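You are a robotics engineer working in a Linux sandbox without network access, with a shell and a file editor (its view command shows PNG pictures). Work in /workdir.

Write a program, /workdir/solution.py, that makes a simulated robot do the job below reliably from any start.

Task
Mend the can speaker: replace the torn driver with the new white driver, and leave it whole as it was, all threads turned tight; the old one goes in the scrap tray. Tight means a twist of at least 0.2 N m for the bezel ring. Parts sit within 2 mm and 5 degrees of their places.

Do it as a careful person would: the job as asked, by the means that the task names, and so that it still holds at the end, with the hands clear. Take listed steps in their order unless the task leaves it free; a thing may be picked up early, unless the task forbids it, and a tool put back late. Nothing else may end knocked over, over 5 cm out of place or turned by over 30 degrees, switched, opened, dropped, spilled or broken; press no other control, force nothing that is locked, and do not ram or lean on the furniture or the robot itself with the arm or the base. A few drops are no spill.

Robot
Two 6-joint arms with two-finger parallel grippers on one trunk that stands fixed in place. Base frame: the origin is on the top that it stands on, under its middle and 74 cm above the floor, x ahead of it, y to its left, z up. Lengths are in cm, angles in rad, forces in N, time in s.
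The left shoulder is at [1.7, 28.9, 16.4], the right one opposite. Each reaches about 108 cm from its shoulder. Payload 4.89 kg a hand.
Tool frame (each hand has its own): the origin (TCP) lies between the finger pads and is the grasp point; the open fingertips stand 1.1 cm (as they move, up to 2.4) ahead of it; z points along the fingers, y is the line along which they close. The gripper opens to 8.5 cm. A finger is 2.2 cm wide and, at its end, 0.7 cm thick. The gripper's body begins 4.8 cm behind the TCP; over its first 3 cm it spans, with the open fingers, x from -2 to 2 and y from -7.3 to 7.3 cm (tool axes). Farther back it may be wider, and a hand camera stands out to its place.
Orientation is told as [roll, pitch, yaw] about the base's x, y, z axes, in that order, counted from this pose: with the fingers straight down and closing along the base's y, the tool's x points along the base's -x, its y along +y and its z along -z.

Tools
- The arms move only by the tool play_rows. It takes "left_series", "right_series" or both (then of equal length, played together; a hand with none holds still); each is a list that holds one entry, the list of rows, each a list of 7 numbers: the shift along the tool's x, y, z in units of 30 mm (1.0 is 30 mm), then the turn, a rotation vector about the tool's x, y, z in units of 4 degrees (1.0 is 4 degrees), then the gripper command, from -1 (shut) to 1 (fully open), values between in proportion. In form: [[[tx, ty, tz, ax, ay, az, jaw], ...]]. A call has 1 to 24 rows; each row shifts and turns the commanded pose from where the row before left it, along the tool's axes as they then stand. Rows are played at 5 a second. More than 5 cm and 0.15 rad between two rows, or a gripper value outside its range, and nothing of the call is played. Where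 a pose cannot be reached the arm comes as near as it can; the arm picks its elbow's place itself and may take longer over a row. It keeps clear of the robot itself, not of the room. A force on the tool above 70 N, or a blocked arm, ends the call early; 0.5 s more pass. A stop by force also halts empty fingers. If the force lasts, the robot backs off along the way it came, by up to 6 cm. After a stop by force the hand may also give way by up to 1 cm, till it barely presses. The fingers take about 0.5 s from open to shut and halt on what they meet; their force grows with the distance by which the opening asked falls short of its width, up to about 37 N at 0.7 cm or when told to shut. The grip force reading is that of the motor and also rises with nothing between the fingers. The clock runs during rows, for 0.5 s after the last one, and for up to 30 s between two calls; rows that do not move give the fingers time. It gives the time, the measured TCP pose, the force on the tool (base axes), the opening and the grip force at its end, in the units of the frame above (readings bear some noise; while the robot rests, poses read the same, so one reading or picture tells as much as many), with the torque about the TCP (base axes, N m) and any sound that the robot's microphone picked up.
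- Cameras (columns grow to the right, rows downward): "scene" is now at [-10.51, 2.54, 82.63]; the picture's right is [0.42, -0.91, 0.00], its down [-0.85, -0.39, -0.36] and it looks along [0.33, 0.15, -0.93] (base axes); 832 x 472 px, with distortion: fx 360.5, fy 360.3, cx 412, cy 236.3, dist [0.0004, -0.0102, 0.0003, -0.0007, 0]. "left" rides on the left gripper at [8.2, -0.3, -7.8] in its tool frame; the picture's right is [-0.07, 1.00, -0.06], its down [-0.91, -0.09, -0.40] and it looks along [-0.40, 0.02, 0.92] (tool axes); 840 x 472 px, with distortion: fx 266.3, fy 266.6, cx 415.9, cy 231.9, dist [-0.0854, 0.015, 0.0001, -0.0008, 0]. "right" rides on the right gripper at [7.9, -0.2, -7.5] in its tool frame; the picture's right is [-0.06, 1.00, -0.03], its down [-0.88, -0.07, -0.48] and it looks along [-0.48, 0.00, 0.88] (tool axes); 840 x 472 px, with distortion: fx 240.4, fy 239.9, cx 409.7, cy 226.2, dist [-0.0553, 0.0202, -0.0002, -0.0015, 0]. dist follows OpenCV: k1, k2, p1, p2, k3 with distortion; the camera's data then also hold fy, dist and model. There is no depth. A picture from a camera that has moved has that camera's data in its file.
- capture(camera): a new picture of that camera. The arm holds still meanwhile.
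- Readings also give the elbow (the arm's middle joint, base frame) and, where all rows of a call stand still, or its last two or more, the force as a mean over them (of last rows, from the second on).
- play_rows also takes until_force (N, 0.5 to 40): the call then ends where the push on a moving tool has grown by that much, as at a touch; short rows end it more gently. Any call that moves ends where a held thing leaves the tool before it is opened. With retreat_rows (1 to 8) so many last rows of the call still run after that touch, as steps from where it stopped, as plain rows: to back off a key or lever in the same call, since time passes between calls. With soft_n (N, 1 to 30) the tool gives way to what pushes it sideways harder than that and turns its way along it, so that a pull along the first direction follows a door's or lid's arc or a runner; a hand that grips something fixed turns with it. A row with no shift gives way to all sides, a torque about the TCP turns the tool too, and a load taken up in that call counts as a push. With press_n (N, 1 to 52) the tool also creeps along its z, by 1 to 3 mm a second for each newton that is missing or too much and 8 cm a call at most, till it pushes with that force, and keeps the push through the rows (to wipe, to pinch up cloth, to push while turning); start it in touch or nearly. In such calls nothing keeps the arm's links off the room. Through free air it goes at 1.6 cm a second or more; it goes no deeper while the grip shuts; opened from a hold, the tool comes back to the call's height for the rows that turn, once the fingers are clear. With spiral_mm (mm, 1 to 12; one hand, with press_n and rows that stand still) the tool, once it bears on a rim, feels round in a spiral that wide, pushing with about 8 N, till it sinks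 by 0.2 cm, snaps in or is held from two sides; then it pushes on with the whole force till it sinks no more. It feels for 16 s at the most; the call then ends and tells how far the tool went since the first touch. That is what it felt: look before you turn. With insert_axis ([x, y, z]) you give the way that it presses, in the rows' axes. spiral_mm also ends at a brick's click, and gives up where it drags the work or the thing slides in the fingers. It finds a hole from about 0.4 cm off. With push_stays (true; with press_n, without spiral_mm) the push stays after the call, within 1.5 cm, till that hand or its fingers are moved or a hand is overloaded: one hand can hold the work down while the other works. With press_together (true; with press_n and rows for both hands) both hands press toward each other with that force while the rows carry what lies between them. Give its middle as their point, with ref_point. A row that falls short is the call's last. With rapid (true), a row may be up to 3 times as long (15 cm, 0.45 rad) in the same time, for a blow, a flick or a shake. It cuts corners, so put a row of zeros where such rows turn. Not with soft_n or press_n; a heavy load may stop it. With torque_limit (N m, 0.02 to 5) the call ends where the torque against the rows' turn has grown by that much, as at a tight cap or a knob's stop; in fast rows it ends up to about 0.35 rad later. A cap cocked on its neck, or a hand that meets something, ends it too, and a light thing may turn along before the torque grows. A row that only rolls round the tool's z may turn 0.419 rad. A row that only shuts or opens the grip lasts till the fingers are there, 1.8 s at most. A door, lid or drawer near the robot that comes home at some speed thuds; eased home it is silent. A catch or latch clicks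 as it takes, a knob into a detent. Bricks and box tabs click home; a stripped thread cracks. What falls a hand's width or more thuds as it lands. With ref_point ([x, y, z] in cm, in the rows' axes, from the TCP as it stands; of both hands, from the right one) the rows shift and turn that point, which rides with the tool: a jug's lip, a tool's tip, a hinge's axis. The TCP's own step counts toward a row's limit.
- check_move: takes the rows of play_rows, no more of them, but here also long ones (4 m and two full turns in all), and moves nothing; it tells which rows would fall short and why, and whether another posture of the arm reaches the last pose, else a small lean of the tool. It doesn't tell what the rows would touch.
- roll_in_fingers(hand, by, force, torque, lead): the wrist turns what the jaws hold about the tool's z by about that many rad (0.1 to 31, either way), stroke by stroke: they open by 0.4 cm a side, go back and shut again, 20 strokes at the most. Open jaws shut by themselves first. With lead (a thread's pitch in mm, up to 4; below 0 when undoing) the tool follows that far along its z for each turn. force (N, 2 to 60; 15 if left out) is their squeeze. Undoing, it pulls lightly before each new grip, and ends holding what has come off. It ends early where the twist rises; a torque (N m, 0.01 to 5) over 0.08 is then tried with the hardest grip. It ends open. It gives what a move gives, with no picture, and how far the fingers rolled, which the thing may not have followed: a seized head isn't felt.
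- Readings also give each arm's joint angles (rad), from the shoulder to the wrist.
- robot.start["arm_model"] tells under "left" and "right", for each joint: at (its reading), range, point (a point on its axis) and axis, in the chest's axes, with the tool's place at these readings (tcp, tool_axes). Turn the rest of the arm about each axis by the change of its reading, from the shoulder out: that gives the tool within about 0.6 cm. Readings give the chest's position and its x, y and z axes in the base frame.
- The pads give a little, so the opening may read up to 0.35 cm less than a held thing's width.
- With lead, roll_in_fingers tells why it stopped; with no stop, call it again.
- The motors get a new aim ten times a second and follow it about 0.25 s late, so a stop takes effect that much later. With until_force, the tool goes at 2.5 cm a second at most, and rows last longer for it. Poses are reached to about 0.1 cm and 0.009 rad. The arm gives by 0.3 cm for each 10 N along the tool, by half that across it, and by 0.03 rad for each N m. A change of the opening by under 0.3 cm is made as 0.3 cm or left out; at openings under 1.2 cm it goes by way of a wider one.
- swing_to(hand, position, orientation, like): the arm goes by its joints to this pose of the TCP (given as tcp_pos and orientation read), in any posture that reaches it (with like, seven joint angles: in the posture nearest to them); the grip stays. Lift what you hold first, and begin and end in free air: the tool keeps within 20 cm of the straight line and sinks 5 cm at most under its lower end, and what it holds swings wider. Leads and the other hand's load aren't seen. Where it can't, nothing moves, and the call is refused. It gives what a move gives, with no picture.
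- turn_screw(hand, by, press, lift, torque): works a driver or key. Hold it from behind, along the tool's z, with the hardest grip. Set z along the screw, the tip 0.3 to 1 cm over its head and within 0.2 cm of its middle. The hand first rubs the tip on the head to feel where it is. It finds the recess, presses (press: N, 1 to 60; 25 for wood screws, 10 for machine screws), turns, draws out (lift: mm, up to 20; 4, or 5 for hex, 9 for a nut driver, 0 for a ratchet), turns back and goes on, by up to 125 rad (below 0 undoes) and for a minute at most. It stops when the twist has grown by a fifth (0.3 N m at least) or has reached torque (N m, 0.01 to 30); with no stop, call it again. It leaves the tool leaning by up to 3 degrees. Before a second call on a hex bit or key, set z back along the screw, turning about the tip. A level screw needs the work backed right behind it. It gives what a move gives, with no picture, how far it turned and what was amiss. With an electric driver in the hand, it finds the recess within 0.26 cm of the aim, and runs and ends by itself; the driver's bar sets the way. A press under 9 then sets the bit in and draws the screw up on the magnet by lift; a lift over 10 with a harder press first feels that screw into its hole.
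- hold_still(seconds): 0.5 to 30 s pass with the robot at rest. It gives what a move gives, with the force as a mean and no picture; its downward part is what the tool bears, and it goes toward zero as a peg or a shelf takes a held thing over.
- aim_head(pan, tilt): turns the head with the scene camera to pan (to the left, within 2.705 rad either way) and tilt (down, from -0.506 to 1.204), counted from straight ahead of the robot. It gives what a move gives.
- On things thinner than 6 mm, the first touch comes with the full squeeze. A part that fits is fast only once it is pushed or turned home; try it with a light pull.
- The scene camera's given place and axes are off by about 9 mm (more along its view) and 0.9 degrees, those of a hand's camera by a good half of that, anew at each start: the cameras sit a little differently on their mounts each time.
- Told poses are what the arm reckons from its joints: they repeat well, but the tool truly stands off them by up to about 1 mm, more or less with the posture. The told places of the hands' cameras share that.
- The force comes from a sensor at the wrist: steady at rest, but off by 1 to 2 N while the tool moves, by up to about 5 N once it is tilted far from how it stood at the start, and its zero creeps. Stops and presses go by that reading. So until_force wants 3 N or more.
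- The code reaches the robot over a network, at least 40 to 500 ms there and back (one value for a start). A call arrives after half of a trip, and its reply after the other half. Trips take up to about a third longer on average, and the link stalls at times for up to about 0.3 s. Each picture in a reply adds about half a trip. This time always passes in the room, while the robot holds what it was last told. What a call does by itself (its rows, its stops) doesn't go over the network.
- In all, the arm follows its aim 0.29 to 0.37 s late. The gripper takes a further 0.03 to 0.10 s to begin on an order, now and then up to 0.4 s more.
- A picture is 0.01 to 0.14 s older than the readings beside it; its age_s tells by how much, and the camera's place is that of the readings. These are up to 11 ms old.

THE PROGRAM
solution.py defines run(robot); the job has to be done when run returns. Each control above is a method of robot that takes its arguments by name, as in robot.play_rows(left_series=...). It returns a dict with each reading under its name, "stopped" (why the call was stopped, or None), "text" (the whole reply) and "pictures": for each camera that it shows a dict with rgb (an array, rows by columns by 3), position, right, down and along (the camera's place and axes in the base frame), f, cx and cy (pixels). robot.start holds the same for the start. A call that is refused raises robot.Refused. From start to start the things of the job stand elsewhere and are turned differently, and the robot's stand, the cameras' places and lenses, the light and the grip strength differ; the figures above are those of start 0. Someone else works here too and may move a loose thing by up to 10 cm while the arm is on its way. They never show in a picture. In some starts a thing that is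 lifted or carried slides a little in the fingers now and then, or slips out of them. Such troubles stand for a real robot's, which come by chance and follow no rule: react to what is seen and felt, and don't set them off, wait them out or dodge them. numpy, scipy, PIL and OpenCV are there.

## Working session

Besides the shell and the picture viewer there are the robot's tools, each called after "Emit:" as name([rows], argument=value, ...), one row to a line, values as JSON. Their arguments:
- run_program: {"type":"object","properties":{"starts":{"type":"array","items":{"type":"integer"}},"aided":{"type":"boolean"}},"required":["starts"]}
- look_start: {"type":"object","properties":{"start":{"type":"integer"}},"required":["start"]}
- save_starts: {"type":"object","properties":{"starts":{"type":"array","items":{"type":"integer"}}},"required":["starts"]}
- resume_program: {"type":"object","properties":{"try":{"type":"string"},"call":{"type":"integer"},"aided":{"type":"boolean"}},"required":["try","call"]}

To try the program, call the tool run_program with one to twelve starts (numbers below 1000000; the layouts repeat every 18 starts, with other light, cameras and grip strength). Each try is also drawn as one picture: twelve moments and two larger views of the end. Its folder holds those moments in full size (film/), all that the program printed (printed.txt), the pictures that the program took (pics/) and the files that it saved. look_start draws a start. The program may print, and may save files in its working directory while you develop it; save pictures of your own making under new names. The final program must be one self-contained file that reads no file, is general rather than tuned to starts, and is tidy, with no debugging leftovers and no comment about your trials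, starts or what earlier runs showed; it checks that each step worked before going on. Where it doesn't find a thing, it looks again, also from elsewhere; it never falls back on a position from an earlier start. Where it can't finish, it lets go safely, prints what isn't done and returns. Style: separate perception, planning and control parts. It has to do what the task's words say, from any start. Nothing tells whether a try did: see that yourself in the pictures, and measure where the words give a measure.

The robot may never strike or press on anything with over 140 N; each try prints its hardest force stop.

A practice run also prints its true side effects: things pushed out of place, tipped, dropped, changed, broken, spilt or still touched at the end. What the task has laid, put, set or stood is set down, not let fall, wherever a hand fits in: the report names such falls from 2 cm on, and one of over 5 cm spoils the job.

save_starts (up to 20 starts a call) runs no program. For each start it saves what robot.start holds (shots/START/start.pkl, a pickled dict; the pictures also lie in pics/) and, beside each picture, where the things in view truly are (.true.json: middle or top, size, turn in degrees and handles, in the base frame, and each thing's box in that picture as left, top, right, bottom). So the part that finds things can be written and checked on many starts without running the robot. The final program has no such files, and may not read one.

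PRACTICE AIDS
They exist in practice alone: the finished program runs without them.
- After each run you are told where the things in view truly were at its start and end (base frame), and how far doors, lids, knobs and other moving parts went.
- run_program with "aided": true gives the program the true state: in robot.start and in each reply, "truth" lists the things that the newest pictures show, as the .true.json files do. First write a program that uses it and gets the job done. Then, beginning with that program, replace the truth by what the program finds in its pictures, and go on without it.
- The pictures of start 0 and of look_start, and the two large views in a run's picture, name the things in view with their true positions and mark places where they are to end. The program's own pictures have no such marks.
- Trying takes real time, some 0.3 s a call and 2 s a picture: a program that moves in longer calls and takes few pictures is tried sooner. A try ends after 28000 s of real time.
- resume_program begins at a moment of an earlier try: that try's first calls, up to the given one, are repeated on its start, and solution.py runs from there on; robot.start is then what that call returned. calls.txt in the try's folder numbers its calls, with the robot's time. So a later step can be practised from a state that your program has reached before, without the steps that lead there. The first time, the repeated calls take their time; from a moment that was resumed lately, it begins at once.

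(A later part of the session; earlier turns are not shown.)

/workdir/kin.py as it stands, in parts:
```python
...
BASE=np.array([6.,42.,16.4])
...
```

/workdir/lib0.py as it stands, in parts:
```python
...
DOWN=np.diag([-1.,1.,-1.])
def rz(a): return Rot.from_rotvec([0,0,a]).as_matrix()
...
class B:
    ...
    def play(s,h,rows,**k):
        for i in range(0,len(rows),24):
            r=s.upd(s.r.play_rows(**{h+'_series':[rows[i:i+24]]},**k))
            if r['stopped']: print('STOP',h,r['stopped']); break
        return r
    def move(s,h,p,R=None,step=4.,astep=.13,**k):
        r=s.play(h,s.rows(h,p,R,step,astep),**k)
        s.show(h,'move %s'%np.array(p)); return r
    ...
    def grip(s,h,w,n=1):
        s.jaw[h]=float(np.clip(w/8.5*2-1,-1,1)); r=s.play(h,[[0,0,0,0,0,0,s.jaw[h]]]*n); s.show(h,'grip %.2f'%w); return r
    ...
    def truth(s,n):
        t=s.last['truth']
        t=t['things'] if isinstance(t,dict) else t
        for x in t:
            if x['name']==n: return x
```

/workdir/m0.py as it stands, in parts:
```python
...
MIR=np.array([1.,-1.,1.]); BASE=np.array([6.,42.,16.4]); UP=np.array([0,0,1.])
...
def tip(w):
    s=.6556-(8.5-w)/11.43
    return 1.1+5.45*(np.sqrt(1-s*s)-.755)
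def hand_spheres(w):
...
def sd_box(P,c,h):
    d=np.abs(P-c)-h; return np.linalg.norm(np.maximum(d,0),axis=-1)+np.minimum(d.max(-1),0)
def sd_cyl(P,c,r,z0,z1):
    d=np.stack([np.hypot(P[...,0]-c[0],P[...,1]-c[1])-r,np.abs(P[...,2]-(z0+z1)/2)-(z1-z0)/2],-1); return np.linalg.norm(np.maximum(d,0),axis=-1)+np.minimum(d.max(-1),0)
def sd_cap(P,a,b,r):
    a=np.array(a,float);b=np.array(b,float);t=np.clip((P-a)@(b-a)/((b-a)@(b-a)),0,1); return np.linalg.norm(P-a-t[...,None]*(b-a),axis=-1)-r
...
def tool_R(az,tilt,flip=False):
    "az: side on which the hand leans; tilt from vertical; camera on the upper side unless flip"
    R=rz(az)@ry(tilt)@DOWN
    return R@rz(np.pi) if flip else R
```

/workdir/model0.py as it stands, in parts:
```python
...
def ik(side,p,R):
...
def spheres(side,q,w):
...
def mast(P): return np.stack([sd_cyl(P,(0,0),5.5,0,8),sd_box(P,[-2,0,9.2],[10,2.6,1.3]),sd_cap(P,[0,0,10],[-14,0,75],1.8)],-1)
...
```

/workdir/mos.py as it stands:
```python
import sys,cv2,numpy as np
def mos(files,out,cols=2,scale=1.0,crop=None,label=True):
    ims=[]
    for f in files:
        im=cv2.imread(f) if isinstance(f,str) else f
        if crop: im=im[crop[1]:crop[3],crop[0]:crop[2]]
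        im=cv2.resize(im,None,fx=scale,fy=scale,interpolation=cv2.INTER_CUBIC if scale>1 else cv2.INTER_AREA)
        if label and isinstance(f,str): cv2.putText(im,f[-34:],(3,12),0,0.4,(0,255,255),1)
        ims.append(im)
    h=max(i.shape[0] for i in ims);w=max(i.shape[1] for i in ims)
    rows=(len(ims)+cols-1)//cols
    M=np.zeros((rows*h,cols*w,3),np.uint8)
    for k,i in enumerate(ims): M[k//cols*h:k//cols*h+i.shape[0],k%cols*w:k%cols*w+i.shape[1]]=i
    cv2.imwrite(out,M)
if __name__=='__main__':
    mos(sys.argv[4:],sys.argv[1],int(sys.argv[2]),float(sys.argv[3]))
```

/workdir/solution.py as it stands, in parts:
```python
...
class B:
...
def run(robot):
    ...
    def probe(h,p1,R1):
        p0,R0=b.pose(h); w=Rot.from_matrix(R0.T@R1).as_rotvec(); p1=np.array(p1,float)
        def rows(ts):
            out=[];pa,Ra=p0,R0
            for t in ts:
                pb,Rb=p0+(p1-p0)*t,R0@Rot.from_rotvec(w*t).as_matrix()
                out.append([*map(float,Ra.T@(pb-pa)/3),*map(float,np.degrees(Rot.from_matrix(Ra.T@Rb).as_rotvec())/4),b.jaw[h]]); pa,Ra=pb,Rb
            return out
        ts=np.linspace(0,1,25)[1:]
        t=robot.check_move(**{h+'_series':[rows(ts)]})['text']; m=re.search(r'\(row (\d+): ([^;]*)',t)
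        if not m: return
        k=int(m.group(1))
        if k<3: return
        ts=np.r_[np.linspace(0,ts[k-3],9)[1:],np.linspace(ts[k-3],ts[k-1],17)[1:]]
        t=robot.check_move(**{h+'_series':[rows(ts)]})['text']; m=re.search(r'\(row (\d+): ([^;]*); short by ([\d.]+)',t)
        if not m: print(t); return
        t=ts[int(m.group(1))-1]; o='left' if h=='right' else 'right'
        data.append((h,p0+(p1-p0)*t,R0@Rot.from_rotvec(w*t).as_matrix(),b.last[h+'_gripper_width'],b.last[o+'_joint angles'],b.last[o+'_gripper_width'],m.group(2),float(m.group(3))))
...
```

```bash
cd /workdir; D=$(ls -d runs/* | tail -1); ls $D; cat lib0.py model0.py > m0.py; cat > cal.py <<'E'
from m0 import *
import sys
data=pickle.load(open(sys.argv[1],'rb')); out=[]
for h,p,R,w,qo,wo,why,short in data:
    q=ik(h,p,R); P,r,n=spheres(h,q,w); Q,ro,no=spheres('left',np.array(qo),wo); P=P[0];Q=Q[0]
    d=mast(P)-r[:,None]; i,j=np.unravel_index(d.argmin(),d.shape); c=[(d.min(),'mast%d'%j,n[i])]
    d=np.linalg.norm(P[:,None]-Q,axis=-1)-r[:,None]-ro; i,j=np.unravel_index(d.argmin(),d.shape); c.append((d.min(),'o_'+no[j],n[i]))
    a=np.arange(len(r))>=39; bb=np.arange(len(r))<18
    d=np.linalg.norm(P[a][:,None]-P[bb],axis=-1)-r[a][:,None]-r[bb]; i,j=np.unravel_index(d.argmin(),d.shape); c.append((d.min(),'s_'+n[bb][j],n[a][i]))
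    m=min(c); out.append((str(m[1]),str(m[2]),round(float(m[0]),1),why,short))
import collections
g=collections.defaultdict(list)
for a,b,c,d,e in out: g[a,b,d].append((c,e))
for k in sorted(g): print(k,sorted(g[k]))
E
python3 cal.py $D/probe.pkl
```

```text
calls.txt
film
film.png
pics
printed.txt
probe.pkl
solution.py
('mast0', 'finger', "the arm would meet the robot's body") [(0.6, 1.1)]
('mast1', 'finger', "the arm would meet the robot's body") [(-1.8, 0.3), (-1.4, 0.4), (-1.1, 0.3)]
('mast1', 'link', "the arm would meet the robot's body") [(-1.1, 0.4)]
('mast2', 'box', "the arm would meet the robot's body") [(-0.8, 0.3)]
('mast2', 'cam', "the arm would meet the robot's body") [(-1.6, 0.4), (-1.3, 0.3), (-1.3, 0.3)]
('o_cam', 'cam', 'joint 6 at its end (1 is at the shoulder)') [(-1.0, 0.4)]
```

```bash
cd /workdir; cat lib0.py model0.py > solution.py; cat >> solution.py <<'E'
def run(robot):
    b=B(robot)
    b.move('right',[35,-12,25],rz(1.57)@DOWN)
    b.move('right',[16,0,20],rz(1.57)@DOWN)
    for x in (4,7,8,9,10,11):
        for n in (1,6,24):
            rows=b.rows('right',[x,0,20],step=100)
            rows=[[v/n for v in rows[0][:6]]+[1.]]*n
            print(x,n,robot.check_move(right_series=[rows])['text'][:200])
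    r=b.move('right',[7,0,20],step=.4); print(r['text'])
E
```

```text
(no output)
```

Emit:
run_program(starts=[10])

```text
start 10: the program ran to its end; ended at 12 s after 21 calls; force stops 0; side effects: none; picture: runs/006_start10/film.png
truly, at the start (base frame, cm): can speaker middle [19.1, 3.4, 2.4], turned 121.0 degrees; white driver middle [17.8, -11.3, 0.8], turned 12.0 degrees; domed grille middle [19.1, 3.4, 6.4], turned 121.0 degrees; bezel ring middle [19.1, 3.4, 5.8], turned 121.0 degrees; scrap top [9.0, 17.3, -0.1], turned 116.0 degrees
truly, at the end (base frame, cm): can speaker middle [19.1, 3.4, 2.4], turned 121.0 degrees; white driver middle [17.8, -11.3, 0.8], turned 12.0 degrees; domed grille middle [19.1, 3.4, 6.4], turned 121.0 degrees; bezel ring middle [19.1, 3.4, 5.8], turned 121.0 degrees; scrap top [9.0, 17.3, -0.1], turned 116.0 degrees; scrap tray middle [9.0, 17.3, 0.5], turned 116.0 degrees; leaflet middle [-18.7, -4.5, 12.1], turned 87.0 degrees; spares board middle [11.3, -23.1, 0.0], turned 69.0 degrees
move [ 35 -12  25] right t 3.3 [34.98, -11.99, 24.98] [0.002, 0.002, 1.571] F [-0.2, 0.4, 0.1] M [-0.05, -0.05, -0.01] w 8.53 0.0 q [0.476, -0.204, 0.0, 2.002, 1.796, 1.571, -1.094]
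move [16  0 20] right t 5.3 [16.01, -0.04, 19.97] [-0.002, 0.005, 1.571] F [0.8, 0.3, -0.6] M [-0.04, 0.09, 0.0] w 8.53 0.1 q [1.023, -0.126, 0.0, 2.072, 1.943, 1.574, -0.55]
4 1 right hand would fall short: row 1 (row 1: the arm would meet the robot's body; short by 2.0 cm and 0.0 rad; no clear posture reaches the last pose from here; it does with the tool turned by [0.0, 0.5
4 6 right hand would fall short: row 6 (row 6: the arm would meet the robot's body; short by 2.0 cm and 0.0 rad; no clear posture reaches the last pose from here; it does with the tool turned by [0.0, 0.5
4 24 right hand would fall short: row 21, 22, 23, 24 (row 21: the arm would meet the robot's body; short by 0.5 cm and 0.0 rad; no clear posture reaches the last pose from here; it does with the tool turne
7 1 every row is in reach
7 6 every row is in reach
7 24 every row is in reach
8 1 every row is in reach
8 6 every row is in reach
8 24 every row is in reach
9 1 every row is in reach
9 6 every row is in reach
9 24 every row is in reach
10 1 every row is in reach
10 6 every row is in reach
10 24 every row is in reach
11 1 every row is in reach
11 6 every row is in reach
11 24 every row is in reach
move [ 7  0 20] right t 11.7 [7.08, 0.02, 19.96] [0.0, 0.001, 1.571] F [-0.4, 0.4, -0.1] M [-0.05, -0.06, 0.01] w 8.53 0.2 q [1.222, -0.157, 0.0, 2.098, 1.939, 1.571, -0.351]
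t: 11.7
left_tcp_pos: [60.62, 40.96, 32.24]
left_orientation: [0.0, -0.002, 0.0]
left_force: [0.1, -0.1, 0.2]
left_moment: [0.01, 0.01, 0.0]
left_gripper_width: 8.53
left_grip_force: 0.1
left_joint angles: [-0.229, 0.089, 0.0, 1.541, 1.63, 1.571, -0.23]
left_elbow: [9.8, 42.2, 58.69]
right_tcp_pos: [7.08, 0.02, 19.96]
right_orientation: [0.0, 0.001, 1.571]
right_force: [-0.4, 0.4, -0.1]
right_moment: [-0.05, -0.06, 0.01]
right_gripper_width: 8.53
right_grip_force: 0.2
right_joint angles: [1.222, -0.157, 0.0, 2.098, 1.939, 1.571, -0.351]
right_elbow: [3.12, -48.01, 58.41]
right joints allow a turn about the tool's z of: [3.316, -2.618]
chest position: [0.01, 0.0, 16.39]
chest axes: [[1.0, 0.0, 0.0], [0.0, 1.0, 0.0], [0.0, 0.0, 1.0]]
head pan, tilt: [-0.07, 1.251]
```

```bash
cd /workdir; head -22 $(ls -d runs/* | tail -1)/printed.txt | cut -c1-230
```

```text
move [ 35 -12  25] right t 3.3 [34.98, -11.99, 24.98] [0.002, 0.002, 1.571] F [-0.2, 0.4, 0.1] M [-0.05, -0.05, -0.01] w 8.53 0.0 q [0.476, -0.204, 0.0, 2.002, 1.796, 1.571, -1.094]
move [16  0 20] right t 5.3 [16.01, -0.04, 19.97] [-0.002, 0.005, 1.571] F [0.8, 0.3, -0.6] M [-0.04, 0.09, 0.0] w 8.53 0.1 q [1.023, -0.126, 0.0, 2.072, 1.943, 1.574, -0.55]
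4 1 right hand would fall short: row 1 (row 1: the arm would meet the robot's body; short by 2.0 cm and 0.0 rad; no clear posture reaches the last pose from here; it does with the tool turned by [0.0, 0.5
4 6 right hand would fall short: row 6 (row 6: the arm would meet the robot's body; short by 2.0 cm and 0.0 rad; no clear posture reaches the last pose from here; it does with the tool turned by [0.0, 0.5
4 24 right hand would fall short: row 21, 22, 23, 24 (row 21: the arm would meet the robot's body; short by 0.5 cm and 0.0 rad; no clear posture reaches the last pose from here; it does with the tool turne
7 1 every row is in reach
7 6 every row is in reach
7 24 every row is in reach
8 1 every row is in reach
8 6 every row is in reach
8 24 every row is in reach
9 1 every row is in reach
9 6 every row is in reach
9 24 every row is in reach
10 1 every row is in reach
10 6 every row is in reach
10 24 every row is in reach
11 1 every row is in reach
11 6 every row is in reach
11 24 every row is in reach
move [ 7  0 20] right t 11.7 [7.08, 0.02, 19.96] [0.0, 0.001, 1.571] F [-0.4, 0.4, -0.1] M [-0.05, -0.06, 0.01] w 8.53 0.2 q [1.222, -0.157, 0.0, 2.098, 1.939, 1.571, -0.351]
t: 11.7
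```

```bash
cd /workdir; cp runs/005_start10/solution.py solution.py; python3 - <<'E'
s=open('solution.py').read()
a=s.index("        k=int(m.group(1))"); b=s.index("        t=ts[int(m.group(1))-1]")
s=s[:a]+"        print(t[:260]); m=re.search(r'\\(row (\\d+): ([^;]*); short by ([\\d.]+)',t)\n"+s[b:]
open('solution.py','w').write(s)
E
```

```text
(no output)
```

Emit:
run_program(starts=[10])

```text
start 10: the program ran to its end; ended at 34 s after 153 calls; force stops 0; side effects: none; picture: runs/007_start10/film.png
truly, at the start (base frame, cm): can speaker middle [19.1, 3.4, 2.4], turned 121.0 degrees; white driver middle [17.8, -11.3, 0.8], turned 12.0 degrees; domed grille middle [19.1, 3.4, 6.4], turned 121.0 degrees; bezel ring middle [19.1, 3.4, 5.8], turned 121.0 degrees; scrap top [9.0, 17.3, -0.1], turned 116.0 degrees
truly, at the end (base frame, cm): can speaker middle [19.1, 3.4, 2.4], turned 121.0 degrees; white driver middle [17.8, -11.3, 0.8], turned 12.0 degrees; domed grille middle [19.1, 3.4, 6.4], turned 121.0 degrees; bezel ring middle [19.1, 3.4, 5.8], turned 121.0 degrees; scrap top [9.0, 17.3, -0.1], turned 116.0 degrees; spares board middle [11.3, -23.1, 0.0], turned 69.0 degrees; scrap tray middle [9.0, 17.3, 0.5], turned 116.0 degrees; leaflet middle [-18.7, -4.5, 12.1], turned 87.0 degrees; full-range driver middle [27.4, -46.4, 0.8], turned 54.0 degrees
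hort: row 21, 22, 23, 24 (row 21: the arm would meet the robot's body; short by 0.9 cm and 0.0 rad; no clear posture reaches the last pose from here; it does with the tool turned by [-0.262, 0.0, 0.0] rad about the base axes)
right hand would fall short: row 14, 15, 16, 17, 18, 19, 20, 21, 22, 23, 24 (row 14: the arm would meet the robot's body; short by 1.2 cm and 0.052 rad; no clear posture reaches the last pose from here)
right hand would fall short: row 17, 18, 19, 20, 21, 22, 23, 24 (row 17: the arm would meet the robot's body; short by 1.2 cm and 0.052 rad; no clear posture reaches the last pose from here; it does with the tool turned by [-0.262, -0.035, 0.0] rad about the b
right hand would fall short: row 21, 22, 23, 24 (row 21: the arm would meet the robot's body; short by 0.5 cm and 0.0 rad; no clear posture reaches the last pose from here; it does with the tool turned by [-0.087, -0.244, 0.0] rad about the base axes)
right hand would fall short: row 15, 16, 17, 18, 19, 20, 21, 22, 23, 24 (row 15: the arm would meet the robot's body; short by 1.0 cm and 0.035 rad; no clear posture reaches the last pose from here)
right hand would fall short: row 20, 21, 22, 23, 24 (row 20: the arm would meet the robot's body; short by 0.7 cm and 0.0 rad; no clear posture reaches the last pose from here; it does with the tool turned by [-0.157, -0.209, 0.0] rad about the base axes)
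right hand would fall short: row 16, 17, 18, 19, 20, 21, 22, 23, 24 (row 16: the arm would meet the robot's body; short by 0.7 cm and 0.0 rad; no clear posture reaches the last pose from here)
right hand would fall short: row 15, 16, 17, 18, 19, 20, 21, 22, 23, 24 (row 15: the arm would meet the robot's body; short by 0.8 cm and 0.035 rad; no clear posture reaches the last pose from here)
right hand would fall short: row 17, 18, 19, 20, 21, 22, 23, 24 (row 17: the arm would meet the robot's body; short by 0.8 cm and 0.017 rad; no clear posture reaches the last pose from here)
right hand would fall short: row 20, 21, 22, 23, 24 (row 20: the arm would meet the robot's body; short by 0.8 cm and 0.017 rad; no clear posture reaches the last pose from here; it does with the tool turned by [-0.244, 0.07, 0.0] rad about the base axes)
right hand would fall short: row 18, 19, 20, 21, 22, 23, 24 (row 18: the arm would meet the robot's body; short by 0.4 cm and 0.017 rad; no clear posture reaches the last pose from here; it does with the tool turned by [-0.454, -0.244, 0.0] rad about the base 
97
```

```bash
cd /workdir; D=$(ls -d runs/* | tail -1); python3 cal.py $D/probe.pkl
```

```text
('mast0', 'finger', "the arm would meet the robot's body") [(-2.4, 0.9), (-2.3, 1.0), (-2.1, 0.9), (-1.3, 0.9), (-1.2, 0.6), (-0.5, 1.1)]
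('mast1', 'finger', "the arm would meet the robot's body") [(-1.8, 0.7), (-1.6, 0.4), (-1.5, 0.5), (-1.5, 0.5), (-1.5, 0.7), (-1.5, 1.3), (-1.2, 0.8), (-0.9, 1.0), (-0.8, 0.5), (-0.8, 0.9), (0.2, 0.6)]
('mast1', 'link', "the arm would meet the robot's body") [(-2.2, 0.3), (-1.5, 0.7), (-0.6, 0.3)]
('mast2', 'box', "the arm would meet the robot's body") [(-1.4, 0.9), (-1.4, 1.1), (-1.3, 0.7), (-1.1, 0.7), (-1.0, 1.2), (-0.9, 0.6), (-0.6, 0.5), (-0.5, 0.4), (-0.4, 0.3), (-0.4, 0.4)]
('mast2', 'cam', "the arm would meet the robot's body") [(-1.8, 0.5), (-1.8, 0.8), (-1.8, 1.1), (-1.7, 1.1), (-1.5, 0.9), (-1.5, 1.1), (-1.4, 0.5), (-1.4, 1.2)]
('mast2', 'finger', "the arm would meet the robot's body") [(-0.5, 0.8), (-0.4, 0.9)]
('mast2', 'link', "the arm would meet the robot's body") [(-1.2, 0.8), (-1.1, 0.8), (-0.6, 0.6), (-0.6, 0.8), (-0.3, 1.1), (-0.1, 0.5)]
('o_cam', 'cam', 'joint 6 at its end (1 is at the shoulder)') [(-1.4, 0.8)]
('o_shoulder', 'box', 'the arm would meet the other arm') [(0.0, 1.0), (0.1, 1.1), (0.3, 1.1), (1.0, 1.1), (2.2, 0.6), (2.2, 0.9), (2.7, 0.4)]
('o_shoulder', 'link', 'the arm would meet the other arm') [(0.2, 0.9), (0.2, 1.0), (0.3, 0.9), (0.3, 0.9), (0.4, 0.7), (0.5, 0.6), (0.6, 1.1), (0.7, 0.4), (0.7, 0.5), (0.8, 0.6), (1.1, 1.1), (1.3, 0.6)]
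('o_upper', 'box', 'the arm would meet the other arm') [(1.8, 1.3), (2.0, 1.1), (2.1, 0.8), (2.2, 1.0), (2.4, 0.8), (2.6, 0.3)]
('s_shoulder', 'cam', "the arm would meet the robot's body") [(-0.6, 1.4), (-0.3, 0.9), (-0.1, 0.8), (0.0, 1.2), (0.1, 1.0), (0.3, 1.2), (0.4, 0.8), (0.5, 1.0), (0.6, 0.5), (0.7, 1.2), (0.8, 0.4), (0.9, 0.4), (1.7, 0.9), (3.8, 0.5)]
('s_shoulder', 'link', "the arm would meet the robot's body") [(1.9, 0.9), (2.0, 1.1), (2.1, 0.8), (2.1, 1.1), (2.2, 1.1), (2.4, 0.7), (2.4, 0.9), (2.5, 0.7), (3.0, 0.7), (3.1, 0.6), (3.4, 1.1)]
```

```bash
cd /workdir; cat > cal2.py <<'E'
from m0 import *
from scipy.optimize import least_squares
data=pickle.load(open('runs/007_start10/probe.pkl','rb')); S=[]
for h,p,R,w,qo,wo,why,short in data:
    if abs(p[1])<11 and 'other' not in why or 'joint' in why: continue
    q=ik(h,p,R); P,r,n=spheres(h,q,w); P=P[0]
    if (mast(P)-r[:,None]).min()<1: continue
    qq=np.array(qo) if 'other' in why else q[0]
    if 'other' not in why: P=P*MIR
    u=np.array([np.cos(qq[0]),-np.sin(qq[0]),0]); nn=np.cross(UP,u); up=np.sin(qq[1])*u+np.cos(qq[1])*UP
    L=(P-BASE)@np.array([-nn,up,np.cross(-nn,up)]).T
    S.append((L[44:],r[44:],short,'other' in why,n[44:]))
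print(len(S))
def cap(x,L): return sd_cap(L,[x[0],x[1],0],[x[0],42,0],x[2])
def box(x,L): return sd_box(L,[x[0],21,0],[x[1],x[2],x[3]])-x[4]
def cyl(x,L): return sd_cyl(L[:,[0,2,1]],[x[0],0],x[1],x[2],50)-x[3]
for f,x0 in((cap,[13.8,0,8]),(box,[13.8,6,27,6,1]),(cyl,[13.8,7,-6,1])):
    res=lambda x:np.array([(f(x,L)-r).min()+.7*s for L,r,s,o,n in S])
    o=least_squares(res,x0,loss='soft_l1',f_scale=.3); print(f.__name__,o.x,np.std(o.fun)); print(o.fun.round(1))
E
python3 cal2.py
```

```text
50
cap [14.932 -2.415  7.114] 0.6152838061157515
[ 0.5 -0.4 -0.6 -0.3  0.4  0.4 -0.3 -0.5 -0.1 -0.1 -0.1 -0.1 -0.1  0.1 -0.2  0.2  0.5  0.4 -0.1  0.6 -0.   0.4  0.4  0.  -0.3  0.2  0.2 -0.1  0.8 -0.2 -1.1
  0.6 -0.1  0.2 -0.2 -0.3  1.1 -0.3 -0.3 -0.  -0.3 -0.7  3.3 -0.4  0.3  0.  -0.2  0.7 -0.1  0.2]
box [10.846  4.956 24.677 -0.797  6.658] 0.4139288522180647
[ 0.2 -0.5 -0.8 -0.   0.1  0.2 -0.3 -0.7  0.2 -0.3 -0.1  0.2 -0.4  0.3 -0.1  0.3  0.3  0.  -0.2  0.3  0.2  0.1  0.1  0.2 -0.2  0.3  0.  -0.2  0.3  0.1 -0.2
 -0.7 -0.6  0.1 -0.3 -0.3  1.  -0.7  0.3  0.1 -0.5  0.2  1.6 -0.3  0.3  0.2  0.1 -0.3 -0.1  0.1]
cyl [14.808 -1.748 -1.446  8.977] 0.618077023756929
[ 0.5 -0.4 -0.6 -0.3  0.5  0.4 -0.3 -0.5 -0.2 -0.1 -0.1 -0.1 -0.1  0.1 -0.2  0.2  0.5  0.4 -0.1  0.6 -0.   0.4  0.4  0.  -0.3  0.   0.2 -0.2  0.9 -0.2 -1.
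  0.5 -0.1  0.2 -0.1 -0.3  1.1 -0.3 -0.3  0.1 -0.3 -0.5  3.4 -0.3  0.3  0.1 -0.2  0.6 -0.1  0.2]
```

```bash
cd /workdir; cat > t1.py <<'E'
from m0 import *
w=5.6
def pose(az,tilt,flip,z,ahead):
    R=tool_R(az,tilt,flip); return np.array([0,0,z])-R[:,2]*ahead,R
def sph(p,R,w):
    H=hand_spheres(w); return p+H[:,:3]@R.T,H[:,3]
for T1 in(55,60,65,70,75,80):
  for zh in (2.0,2.8):
    p,R=pose(0,np.radians(T1),False,zh,tip(w)-1.0); A,ra=sph(p,R,w)
    line='T1 %d zh %.1f table %.1f |'%(T1,zh,(A[:,2]-ra).min())
    for T2 in(0,10,20,30):
        ok=[]
        for d in range(0,181,5):
            p2,R2=pose(np.pi+np.radians(d),np.radians(T2),True,6.4,tip(w)-1.0); Bq,rb=sph(p2,R2,w+.9)
            ok.append((np.linalg.norm(A[:,None]-Bq,axis=-1)-ra[:,None]-rb).min())
        ok=np.array(ok); line+='  T2=%d: c0 %.1f  +-%d'%(T2,ok[0],5*np.argmax(ok<.4))
    print(line)
E
python3 t1.py
```

```text
T1 55 zh 2.0 table 0.7 |  T2=0: c0 -1.3  +-0  T2=10: c0 -0.9  +-0  T2=20: c0 0.4  +-0  T2=30: c0 1.4  +-25
T1 55 zh 2.8 table 1.5 |  T2=0: c0 -1.9  +-0  T2=10: c0 -1.6  +-0  T2=20: c0 -0.1  +-0  T2=30: c0 0.9  +-10
T1 60 zh 2.0 table 0.7 |  T2=0: c0 -1.2  +-0  T2=10: c0 -0.1  +-0  T2=20: c0 1.4  +-35  T2=30: c0 1.7  +-35
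T1 60 zh 2.8 table 1.5 |  T2=0: c0 -2.0  +-0  T2=10: c0 -0.7  +-0  T2=20: c0 1.0  +-15  T2=30: c0 1.1  +-15
T1 65 zh 2.0 table 0.7 |  T2=0: c0 -0.6  +-0  T2=10: c0 0.9  +-65  T2=20: c0 2.0  +-75  T2=30: c0 1.9  +-45
T1 65 zh 2.8 table 1.5 |  T2=0: c0 -1.2  +-0  T2=10: c0 0.4  +-5  T2=20: c0 1.2  +-25  T2=30: c0 1.3  +-25
T1 70 zh 2.0 table -0.1 |  T2=0: c0 0.4  +-0  T2=10: c0 2.0  +-70  T2=20: c0 2.1  +-80  T2=30: c0 2.1  +-90
T1 70 zh 2.8 table 0.7 |  T2=0: c0 -0.2  +-0  T2=10: c0 1.3  +-30  T2=20: c0 1.4  +-35  T2=30: c0 1.3  +-35
T1 75 zh 2.0 table -1.0 |  T2=0: c0 1.4  +-65  T2=10: c0 2.2  +-75  T2=20: c0 2.2  +-85  T2=30: c0 2.1  +-95
T1 75 zh 2.8 table -0.2 |  T2=0: c0 0.9  +-60  T2=10: c0 1.4  +-75  T2=20: c0 1.4  +-50  T2=30: c0 1.4  +-45
T1 80 zh 2.0 table -2.0 |  T2=0: c0 2.3  +-75  T2=10: c0 2.3  +-80  T2=20: c0 2.3  +-90  T2=30: c0 2.2  +-95
T1 80 zh 2.8 table -1.2 |  T2=0: c0 1.5  +-70  T2=10: c0 1.6  +-85  T2=20: c0 1.5  +-90  T2=30: c0 1.4  +-100
```

```bash
cd /workdir; cat > ex0.py <<'E'
def tr(b,c='right'):
    b.cap(c)
    print('   ',[(x['name'][:8],x['centre'],x['yaw'],x['tilt']) for x in b.last['truth'] if x['name'] in('can speaker','bezel ring','domed grille','torn driver','white driver')])
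def extra(r): print('    ',[l for l in r['text'].split('\n') if not l.startswith(('left_','right_','chest','head','t:','left joints','right joints'))])
def pose(c,az,tilt,flip,ahead):
    R=tool_R(np.radians(az),np.radians(tilt),flip); return np.array(c)-R[:,2]*ahead,R
def exact(b,h,p,R,step=2):
    b.play(h,b.rows(h,p,R,step))
    for i in range(3):
        p0,R0=b.pose(h); e=np.linalg.norm(p0-p); a=Rot.from_matrix(R0.T@R).magnitude()
        if e<.03 and a<.004: break
        b.play(h,b.rows(h,p,R))
    print('exact',h,i,np.array(p),b.pose(h)[0]-p,round(a,4),b.last[h+'_force'])
def turn(b,h,c,ang,n,dz=0,**k):
    p,R=b.pose(h); rows=[]; c=np.array(c)
    Q=rz(np.radians(ang)/n); d=Q@(p-c)+c-p+[0,0,dz/n]
    row=[*map(float,R.T@d/3),*map(float,R.T@[0,0,ang/n/4]),b.jaw[h]]
    r=b.play(h,[row]*n,**k); brief(b,h,'turn %d'%ang); return r
def brief(b,h,t):
    L=b.last; o='left' if h=='right' else 'right'
    print(t,L[h+'_tcp_pos'],'yaw %.1f'%np.degrees(L[h+'_orientation'][2]),'F',L[h+'_force'],'M',L[h+'_moment'],'w',L[h+'_gripper_width'],L[h+'_grip_force'],'| oF',L[o+'_force'],L[o+'_moment'][2])
E
cat lib0.py model0.py ex0.py > solution.py; cat >> solution.py <<'E'
def run(robot):
    b=B(robot)
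    ring=b.truth('bezel ring'); c=np.array(ring['centre']); z0,z1=ring['foot_top_z']; zt=b.truth('can speaker')['foot_top_z'][0]
    p,R=pose([c[0],c[1],zt+2.2],55,65,False,1.0)
    b.move('left',p-R[:,2]*8+[0,0,12],R); b.move('left',p-R[:,2]*6,R,step=2); b.cap('left'); exact(b,'left',p,R,1)
    b.grip('left',6.2); b.grip('left',0,2); tr(b,'left')
    G=[c[0],c[1],z0+1.6]
    p,R=pose(G,235-30,20,True,1.0)
    b.move('right',p+[5,-10,15],R); b.grip('right',6.6); b.move('right',p+[0,0,5],R,step=2); exact(b,'right',p,R,1)
    brief(b,'right','open'); b.grip('right',0,2); brief(b,'right','shut')
    for i in range(10): turn(b,'right',G,2,1)
    for i in range(4): turn(b,'right',G,10,2)
    tr(b)
    for k in range(3):
        b.grip('right',6.6); turn(b,'right',G,-60,8); b.grip('right',0); brief(b,'right','shut')
        for i in range(2): turn(b,'right',G,30,5)
        tr(b)
E
```

```text
(no output)
```

Emit:
run_program(starts=[10], aided=true)

```text
start 10: the program ran to its end; ended at 68 s after 51 calls; force stops 0; side effects: cs body is still touched; cs bezel is still touched; picture: runs/008_start10/film.png
truly, at the start (base frame, cm): can speaker middle [19.1, 3.4, 2.4], turned 121.0 degrees; white driver middle [17.8, -11.3, 0.8], turned 12.0 degrees; domed grille middle [19.1, 3.4, 6.4], turned 121.0 degrees; bezel ring middle [19.1, 3.4, 5.8], turned 121.0 degrees; scrap top [9.0, 17.3, -0.1], turned 116.0 degrees
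truly, at the end (base frame, cm): can speaker middle [19.2, 3.4, 2.4], turned 121.0 degrees; white driver middle [17.8, -11.3, 0.8], turned 12.0 degrees; domed grille middle [19.2, 3.4, 6.4], turned 121.0 degrees; bezel ring middle [19.2, 3.4, 5.9], turned -1.0 degrees; scrap top [9.0, 17.3, -0.1], turned 116.0 degrees; scrap tray middle [9.0, 17.3, 0.5], turned 116.0 degrees; spares board middle [11.3, -23.1, 0.0], turned 69.0 degrees; leaflet middle [-18.7, -4.5, 12.1], turned 87.0 degrees
32, 2.756, 1.789, 0.656]
shut [18.83, 3.32, 7.2] yaw 25.0 F [-0.1, 0.6, 0.7] M [0.04, 0.0, 0.02] w 5.58 27.9 | oF [1.6, -2.9, 1.4] -0.33
turn 30 [18.87, 3.22, 7.21] yaw 55.3 F [0.4, 1.5, -0.6] M [0.02, -0.04, -0.02] w 5.58 27.9 | oF [1.1, -2.6, 1.7] -0.3
turn 30 [19.07, 3.13, 7.2] yaw 85.1 F [-1.9, 3.5, 1.6] M [0.03, -0.14, -0.06] w 5.58 27.0 | oF [1.9, -4.0, 2.1] -0.31
    [('can spea', [19.1, 3.4, 2.4], 121.0, 0), ('white dr', [17.8, -11.3, 0.8], 12.0, 0), ('domed gr', [19.1, 3.4, 6.4], 121.0, 0), ('bezel ri', [19.1, 3.4, 5.9], -120.0, 0)]
grip 6.60 right t 50.7 [19.07, 3.15, 7.19] [-0.002, -0.347, 1.485] F [-1.0, 0.0, -0.2] M [0.02, -0.15, -0.04] w 6.6 0.0 q [0.897, 0.091, 0.0, 2.419, 2.803, 1.382, -0.559]
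turn -60 [18.79, 3.14, 7.17] yaw 25.3 F [0.1, -0.1, 0.9] M [0.03, 0.03, 0.01] w 6.6 0.1 | oF [1.9, -2.3, 1.4] -0.33
grip 0.00 right t 54.8 [18.8, 3.25, 7.25] [-0.001, -0.353, 0.441] F [-3.1, 3.0, 2.9] M [0.16, -0.04, 0.0] w 5.47 27.7 q [1.122, 0.154, 0.0, 2.337, 2.768, 1.791, 0.649]
shut [18.8, 3.25, 7.25] yaw 25.3 F [-3.1, 3.0, 2.9] M [0.16, -0.04, 0.0] w 5.47 27.7 | oF [3.3, -4.5, 1.3] -0.33
turn 30 [18.89, 3.13, 7.23] yaw 55.0 F [-0.5, 2.4, 1.5] M [0.23, -0.06, -0.01] w 5.47 28.1 | oF [3.2, -4.1, 1.1] -0.26
turn 30 [19.09, 3.07, 7.27] yaw 85.0 F [-3.7, 2.7, 1.3] M [0.07, -0.01, -0.02] w 5.47 27.8 | oF [3.8, -2.5, 2.5] -0.28
    [('can spea', [19.1, 3.4, 2.4], 121.0, 0), ('white dr', [17.8, -11.3, 0.8], 12.0, 0), ('domed gr', [19.2, 3.4, 6.4], 121.0, 0), ('bezel ri', [19.1, 3.4, 5.9], -61.0, 0)]
grip 6.60 right t 60.2 [19.07, 3.1, 7.26] [0.0, -0.353, 1.483] F [-1.0, 0.1, -0.7] M [0.03, -0.13, -0.04] w 6.6 0.1 q [0.894, 0.089, 0.0, 2.424, 2.808, 1.377, -0.56]
turn -60 [18.88, 3.11, 7.2] yaw 25.2 F [0.9, -0.3, 0.7] M [0.06, 0.14, 0.03] w 6.6 0.1 | oF [1.9, -1.8, 0.9] -0.36
grip 0.00 right t 64.3 [18.82, 3.21, 7.28] [0.002, -0.351, 0.44] F [-2.6, 4.0, 1.8] M [0.07, 0.13, -0.01] w 5.58 27.9 q [1.121, 0.15, 0.0, 2.339, 2.768, 1.787, 0.649]
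shut [18.82, 3.21, 7.28] yaw 25.2 F [-2.6, 4.0, 1.8] M [0.07, 0.13, -0.01] w 5.58 27.9 | oF [3.6, -5.6, 1.1] -0.33
turn 30 [18.93, 3.07, 7.31] yaw 54.7 F [-4.2, 2.5, 2.5] M [0.06, -0.14, -0.07] w 5.58 28.3 | oF [3.4, -5.0, 0.9] -0.27
turn 30 [19.12, 3.04, 7.33] yaw 84.8 F [-2.8, 3.6, 1.2] M [0.17, -0.01, 0.0] w 5.58 27.5 | oF [4.3, -4.8, 1.1] -0.25
    [('can spea', [19.2, 3.4, 2.4], 121.0, 0), ('white dr', [17.8, -11.3, 0.8], 12.0, 0), ('domed gr', [19.2, 3.4, 6.4], 121.0, 0), ('bezel ri', [19.2, 3.4, 5.9], -1.0, 0)]
```

```bash
cd /workdir; D=$(ls -d runs/* | tail -1); grep -v '^grip\|^move' $D/printed.txt | cut -c1-230; python3 mos.py tmp/a.png 2 1 $(ls $D/pics/*.png | tail -n +4 | head -4)
```

```text
exact left 2 [19.62   4.142  2.123] [0.    0.068 0.007] 0.0019 [1.3, -1.2, 1.2]
    [('can spea', [19.1, 3.5, 2.4], 121.0, 0), ('white dr', [17.8, -11.3, 0.8], 12.0, 0), ('domed gr', [19.1, 3.5, 6.4], 121.0, 0), ('bezel ri', [19.1, 3.5, 5.8], 121.0, 0)]
exact right 2 [18.79   3.255  7.14 ] [-0.02   0.015  0.01 ] 0.0071 [-0.3, 0.0, 0.4]
open [18.77, 3.27, 7.15] yaw 25.3 F [-0.3, 0.0, 0.4] M [0.04, -0.06, -0.01] w 6.63 0.0 | oF [1.4, -1.4, 1.3] -0.34
shut [18.75, 3.29, 7.18] yaw 25.3 F [-0.7, 0.8, 0.7] M [-0.01, -0.04, 0.05] w 5.58 27.5 | oF [2.8, -3.0, 1.6] -0.36
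turn 2 [18.74, 3.28, 7.18] yaw 26.4 F [-1.1, 0.6, 0.4] M [0.08, -0.06, -0.34] w 5.58 27.7 | oF [1.5, -3.2, 1.0] 0.04
turn 2 [18.76, 3.28, 7.18] yaw 28.5 F [0.0, 0.3, 0.4] M [0.11, 0.05, -0.31] w 5.58 27.6 | oF [1.9, -2.8, 1.0] 0.03
turn 2 [18.76, 3.27, 7.18] yaw 30.5 F [-0.5, -0.5, 1.6] M [0.12, -0.03, -0.31] w 5.58 27.9 | oF [1.9, -2.7, 1.0] 0.07
turn 2 [18.77, 3.24, 7.19] yaw 32.6 F [-0.9, 2.4, 0.7] M [0.08, 0.0, -0.31] w 5.58 27.6 | oF [1.8, -3.4, 0.9] 0.04
turn 2 [18.78, 3.23, 7.19] yaw 34.6 F [-1.1, 0.7, 0.5] M [0.08, -0.03, -0.28] w 5.58 27.5 | oF [2.0, -2.8, 1.3] 0.01
turn 2 [18.79, 3.23, 7.19] yaw 36.6 F [-0.4, 0.8, 1.2] M [0.04, -0.02, -0.28] w 5.58 27.3 | oF [2.2, -3.2, 1.2] -0.06
turn 2 [18.79, 3.23, 7.19] yaw 38.7 F [-0.7, 0.1, 0.4] M [0.11, -0.02, -0.23] w 5.58 27.8 | oF [2.2, -2.3, 0.8] -0.06
turn 2 [18.8, 3.22, 7.19] yaw 40.5 F [0.7, 0.1, 0.7] M [0.05, 0.12, -0.18] w 5.58 27.2 | oF [2.4, -2.6, 1.2] -0.1
turn 2 [18.82, 3.23, 7.2] yaw 42.6 F [-0.6, 0.0, -0.3] M [0.13, -0.01, -0.18] w 5.58 27.7 | oF [2.1, -2.4, 1.0] -0.12
turn 2 [18.83, 3.22, 7.2] yaw 44.9 F [-0.5, 0.4, 0.2] M [0.01, -0.06, -0.17] w 5.58 28.0 | oF [2.3, -2.0, 1.4] -0.14
turn 10 [18.86, 3.16, 7.21] yaw 54.9 F [-0.2, -0.4, 0.9] M [0.07, -0.04, -0.02] w 5.58 27.8 | oF [2.4, -2.0, 0.9] -0.29
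turn 10 [18.92, 3.15, 7.21] yaw 65.2 F [-0.6, -0.1, 0.1] M [0.03, -0.04, -0.04] w 5.58 27.5 | oF [2.0, -1.3, 1.3] -0.3
turn 10 [18.97, 3.11, 7.22] yaw 75.0 F [-0.6, 1.1, 3.1] M [0.0, -0.04, -0.04] w 5.58 27.7 | oF [2.3, -2.1, 1.1] -0.34
turn 10 [19.05, 3.09, 7.21] yaw 85.0 F [-1.3, -0.6, 3.2] M [0.03, -0.09, -0.05] w 5.58 27.6 | oF [2.2, -2.3, 0.9] -0.31
    [('can spea', [19.1, 3.5, 2.4], 121.0, 0), ('white dr', [17.8, -11.3, 0.8], 12.0, 0), ('domed gr', [19.1, 3.5, 6.4], 121.0, 0), ('bezel ri', [19.1, 3.5, 5.8], -180.0, 0)]
turn -60 [18.88, 3.3, 7.17] yaw 24.9 F [0.4, -0.5, 0.0] M [0.12, 0.02, 0.03] w 6.66 0.0 | oF [1.9, -1.8, 0.9] -0.4
shut [18.83, 3.32, 7.2] yaw 25.0 F [-0.1, 0.6, 0.7] M [0.04, 0.0, 0.02] w 5.58 27.9 | oF [1.6, -2.9, 1.4] -0.33
turn 30 [18.87, 3.22, 7.21] yaw 55.3 F [0.4, 1.5, -0.6] M [0.02, -0.04, -0.02] w 5.58 27.9 | oF [1.1, -2.6, 1.7] -0.3
turn 30 [19.07, 3.13, 7.2] yaw 85.1 F [-1.9, 3.5, 1.6] M [0.03, -0.14, -0.06] w 5.58 27.0 | oF [1.9, -4.0, 2.1] -0.31
    [('can spea', [19.1, 3.4, 2.4], 121.0, 0), ('white dr', [17.8, -11.3, 0.8], 12.0, 0), ('domed gr', [19.1, 3.4, 6.4], 121.0, 0), ('bezel ri', [19.1, 3.4, 5.9], -120.0, 0)]
turn -60 [18.79, 3.14, 7.17] yaw 25.3 F [0.1, -0.1, 0.9] M [0.03, 0.03, 0.01] w 6.6 0.1 | oF [1.9, -2.3, 1.4] -0.33
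shut [18.8, 3.25, 7.25] yaw 25.3 F [-3.1, 3.0, 2.9] M [0.16, -0.04, 0.0] w 5.47 27.7 | oF [3.3, -4.5, 1.3] -0.33
turn 30 [18.89, 3.13, 7.23] yaw 55.0 F [-0.5, 2.4, 1.5] M [0.23, -0.06, -0.01] w 5.47 28.1 | oF [3.2, -4.1, 1.1] -0.26
turn 30 [19.09, 3.07, 7.27] yaw 85.0 F [-3.7, 2.7, 1.3] M [0.07, -0.01, -0.02] w 5.47 27.8 | oF [3.8, -2.5, 2.5] -0.28
    [('can spea', [19.1, 3.4, 2.4], 121.0, 0), ('white dr', [17.8, -11.3, 0.8], 12.0, 0), ('domed gr', [19.2, 3.4, 6.4], 121.0, 0), ('bezel ri', [19.1, 3.4, 5.9], -61.0, 0)]
turn -60 [18.88, 3.11, 7.2] yaw 25.2 F [0.9, -0.3, 0.7] M [0.06, 0.14, 0.03] w 6.6 0.1 | oF [1.9, -1.8, 0.9] -0.36
shut [18.82, 3.21, 7.28] yaw 25.2 F [-2.6, 4.0, 1.8] M [0.07, 0.13, -0.01] w 5.58 27.9 | oF [3.6, -5.6, 1.1] -0.33
turn 30 [18.93, 3.07, 7.31] yaw 54.7 F [-4.2, 2.5, 2.5] M [0.06, -0.14, -0.07] w 5.58 28.3 | oF [3.4, -5.0, 0.9] -0.27
turn 30 [19.12, 3.04, 7.33] yaw 84.8 F [-2.8, 3.6, 1.2] M [0.17, -0.01, 0.0] w 5.58 27.5 | oF [4.3, -4.8, 1.1] -0.25
    [('can spea', [19.2, 3.4, 2.4], 121.0, 0), ('white dr', [17.8, -11.3, 0.8], 12.0, 0), ('domed gr', [19.2, 3.4, 6.4], 121.0, 0), ('bezel ri', [19.2, 3.4, 5.9], -1.0, 0)]
```

View /workdir/tmp/a.png

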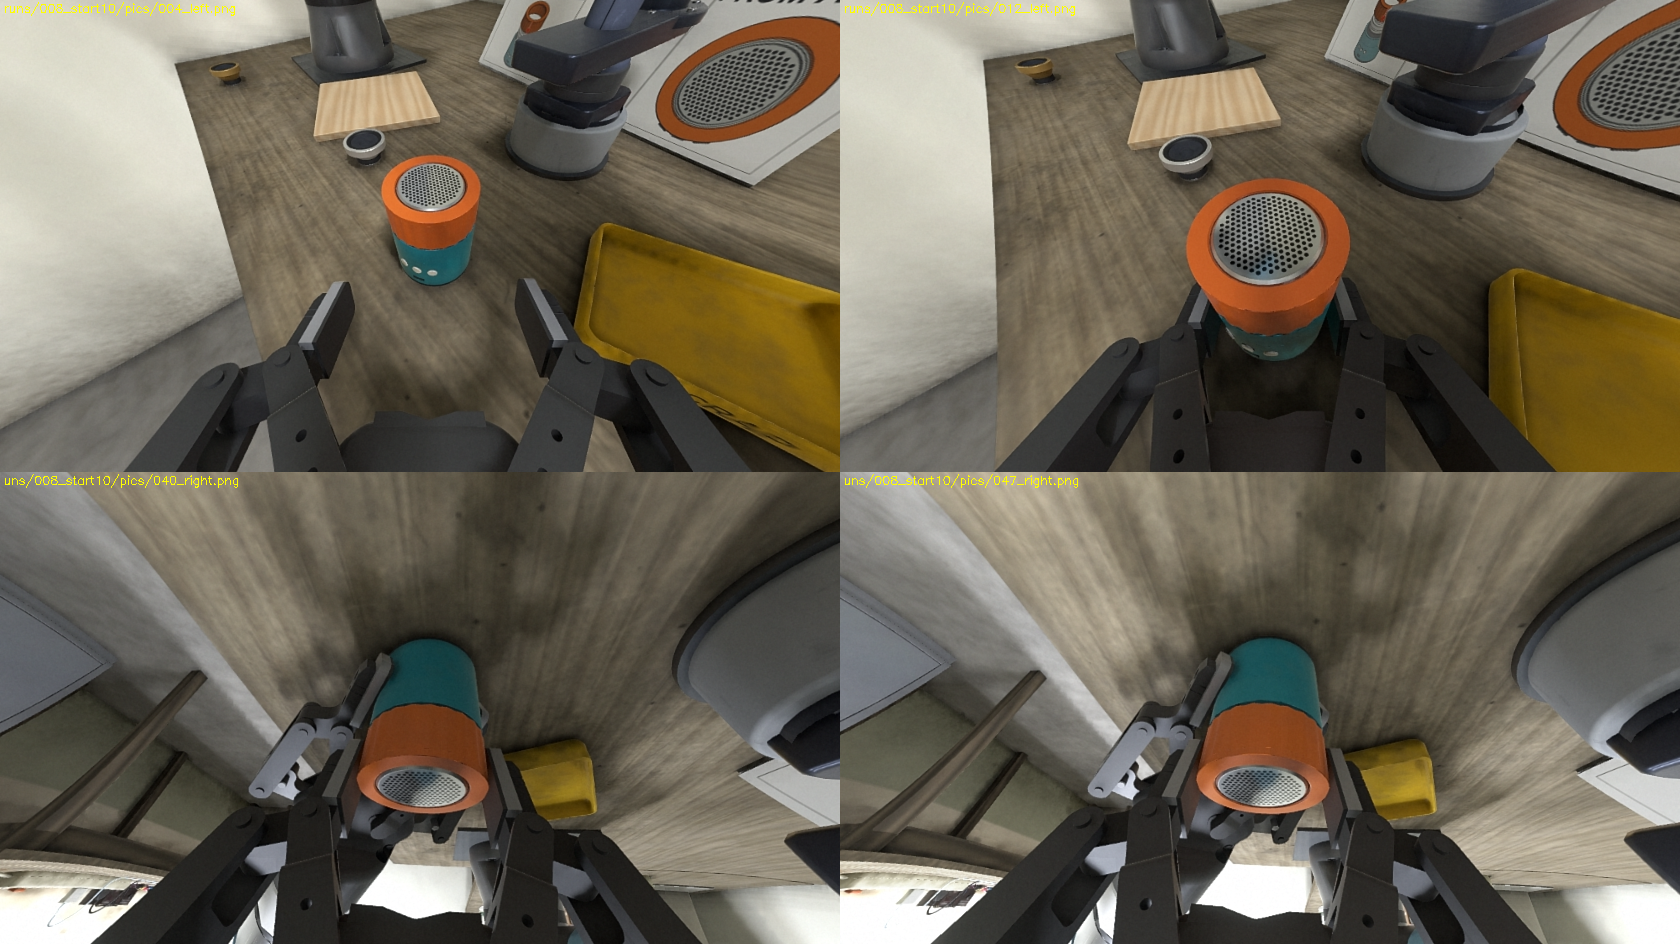

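```bash
cd /workdir; cat lib0.py model0.py ex0.py > solution.py; cat >> solution.py <<'E'
def run(robot):
    b=B(robot); G=np.array([19.15,3.42,6.2]); total=240
    for k in range(20):
        b.grip('right',6.6); turn(b,'right',G,-60,8)
        p,R=pose(G+[0,0,total/360*.2],205,20,True,1.0); b.move('right',p,R)
        b.grip('right',0); brief(b,'right','shut')
        r=turn(b,'right',G,60,8,dz=.033); extra(r); total+=60
        p,R=b.pose('right'); r=b.move('right',p+[0,0,.6],step=.1,until_force=5); brief(b,'right','pull %d rose %.2f'%(total,b.pose('right')[0][2]-p[2])); extra(r)
        if not r['stopped']: break
        b.move('right',p)
        if k%3==0: tr(b)
    tr(b); b.cap('left')
    p,R=b.pose('right'); r=b.move('right',p+[0,0,3],step=.5,until_force=5); extra(r)
    tr(b); b.cap('left')
    p,R=pose([24,-6,10],235,20,True,1.0); b.move('right',p,R,step=2)
    tr(b,'left')
    r=b.move('right',p-[0,0,7.5],R,step=1);r=b.move('right',p-[0,0,10],R,step=.15,until_force=3); extra(r)
    b.grip('right',7); b.move('right',p,R); tr(b)
E
```

```text
(no output)
```

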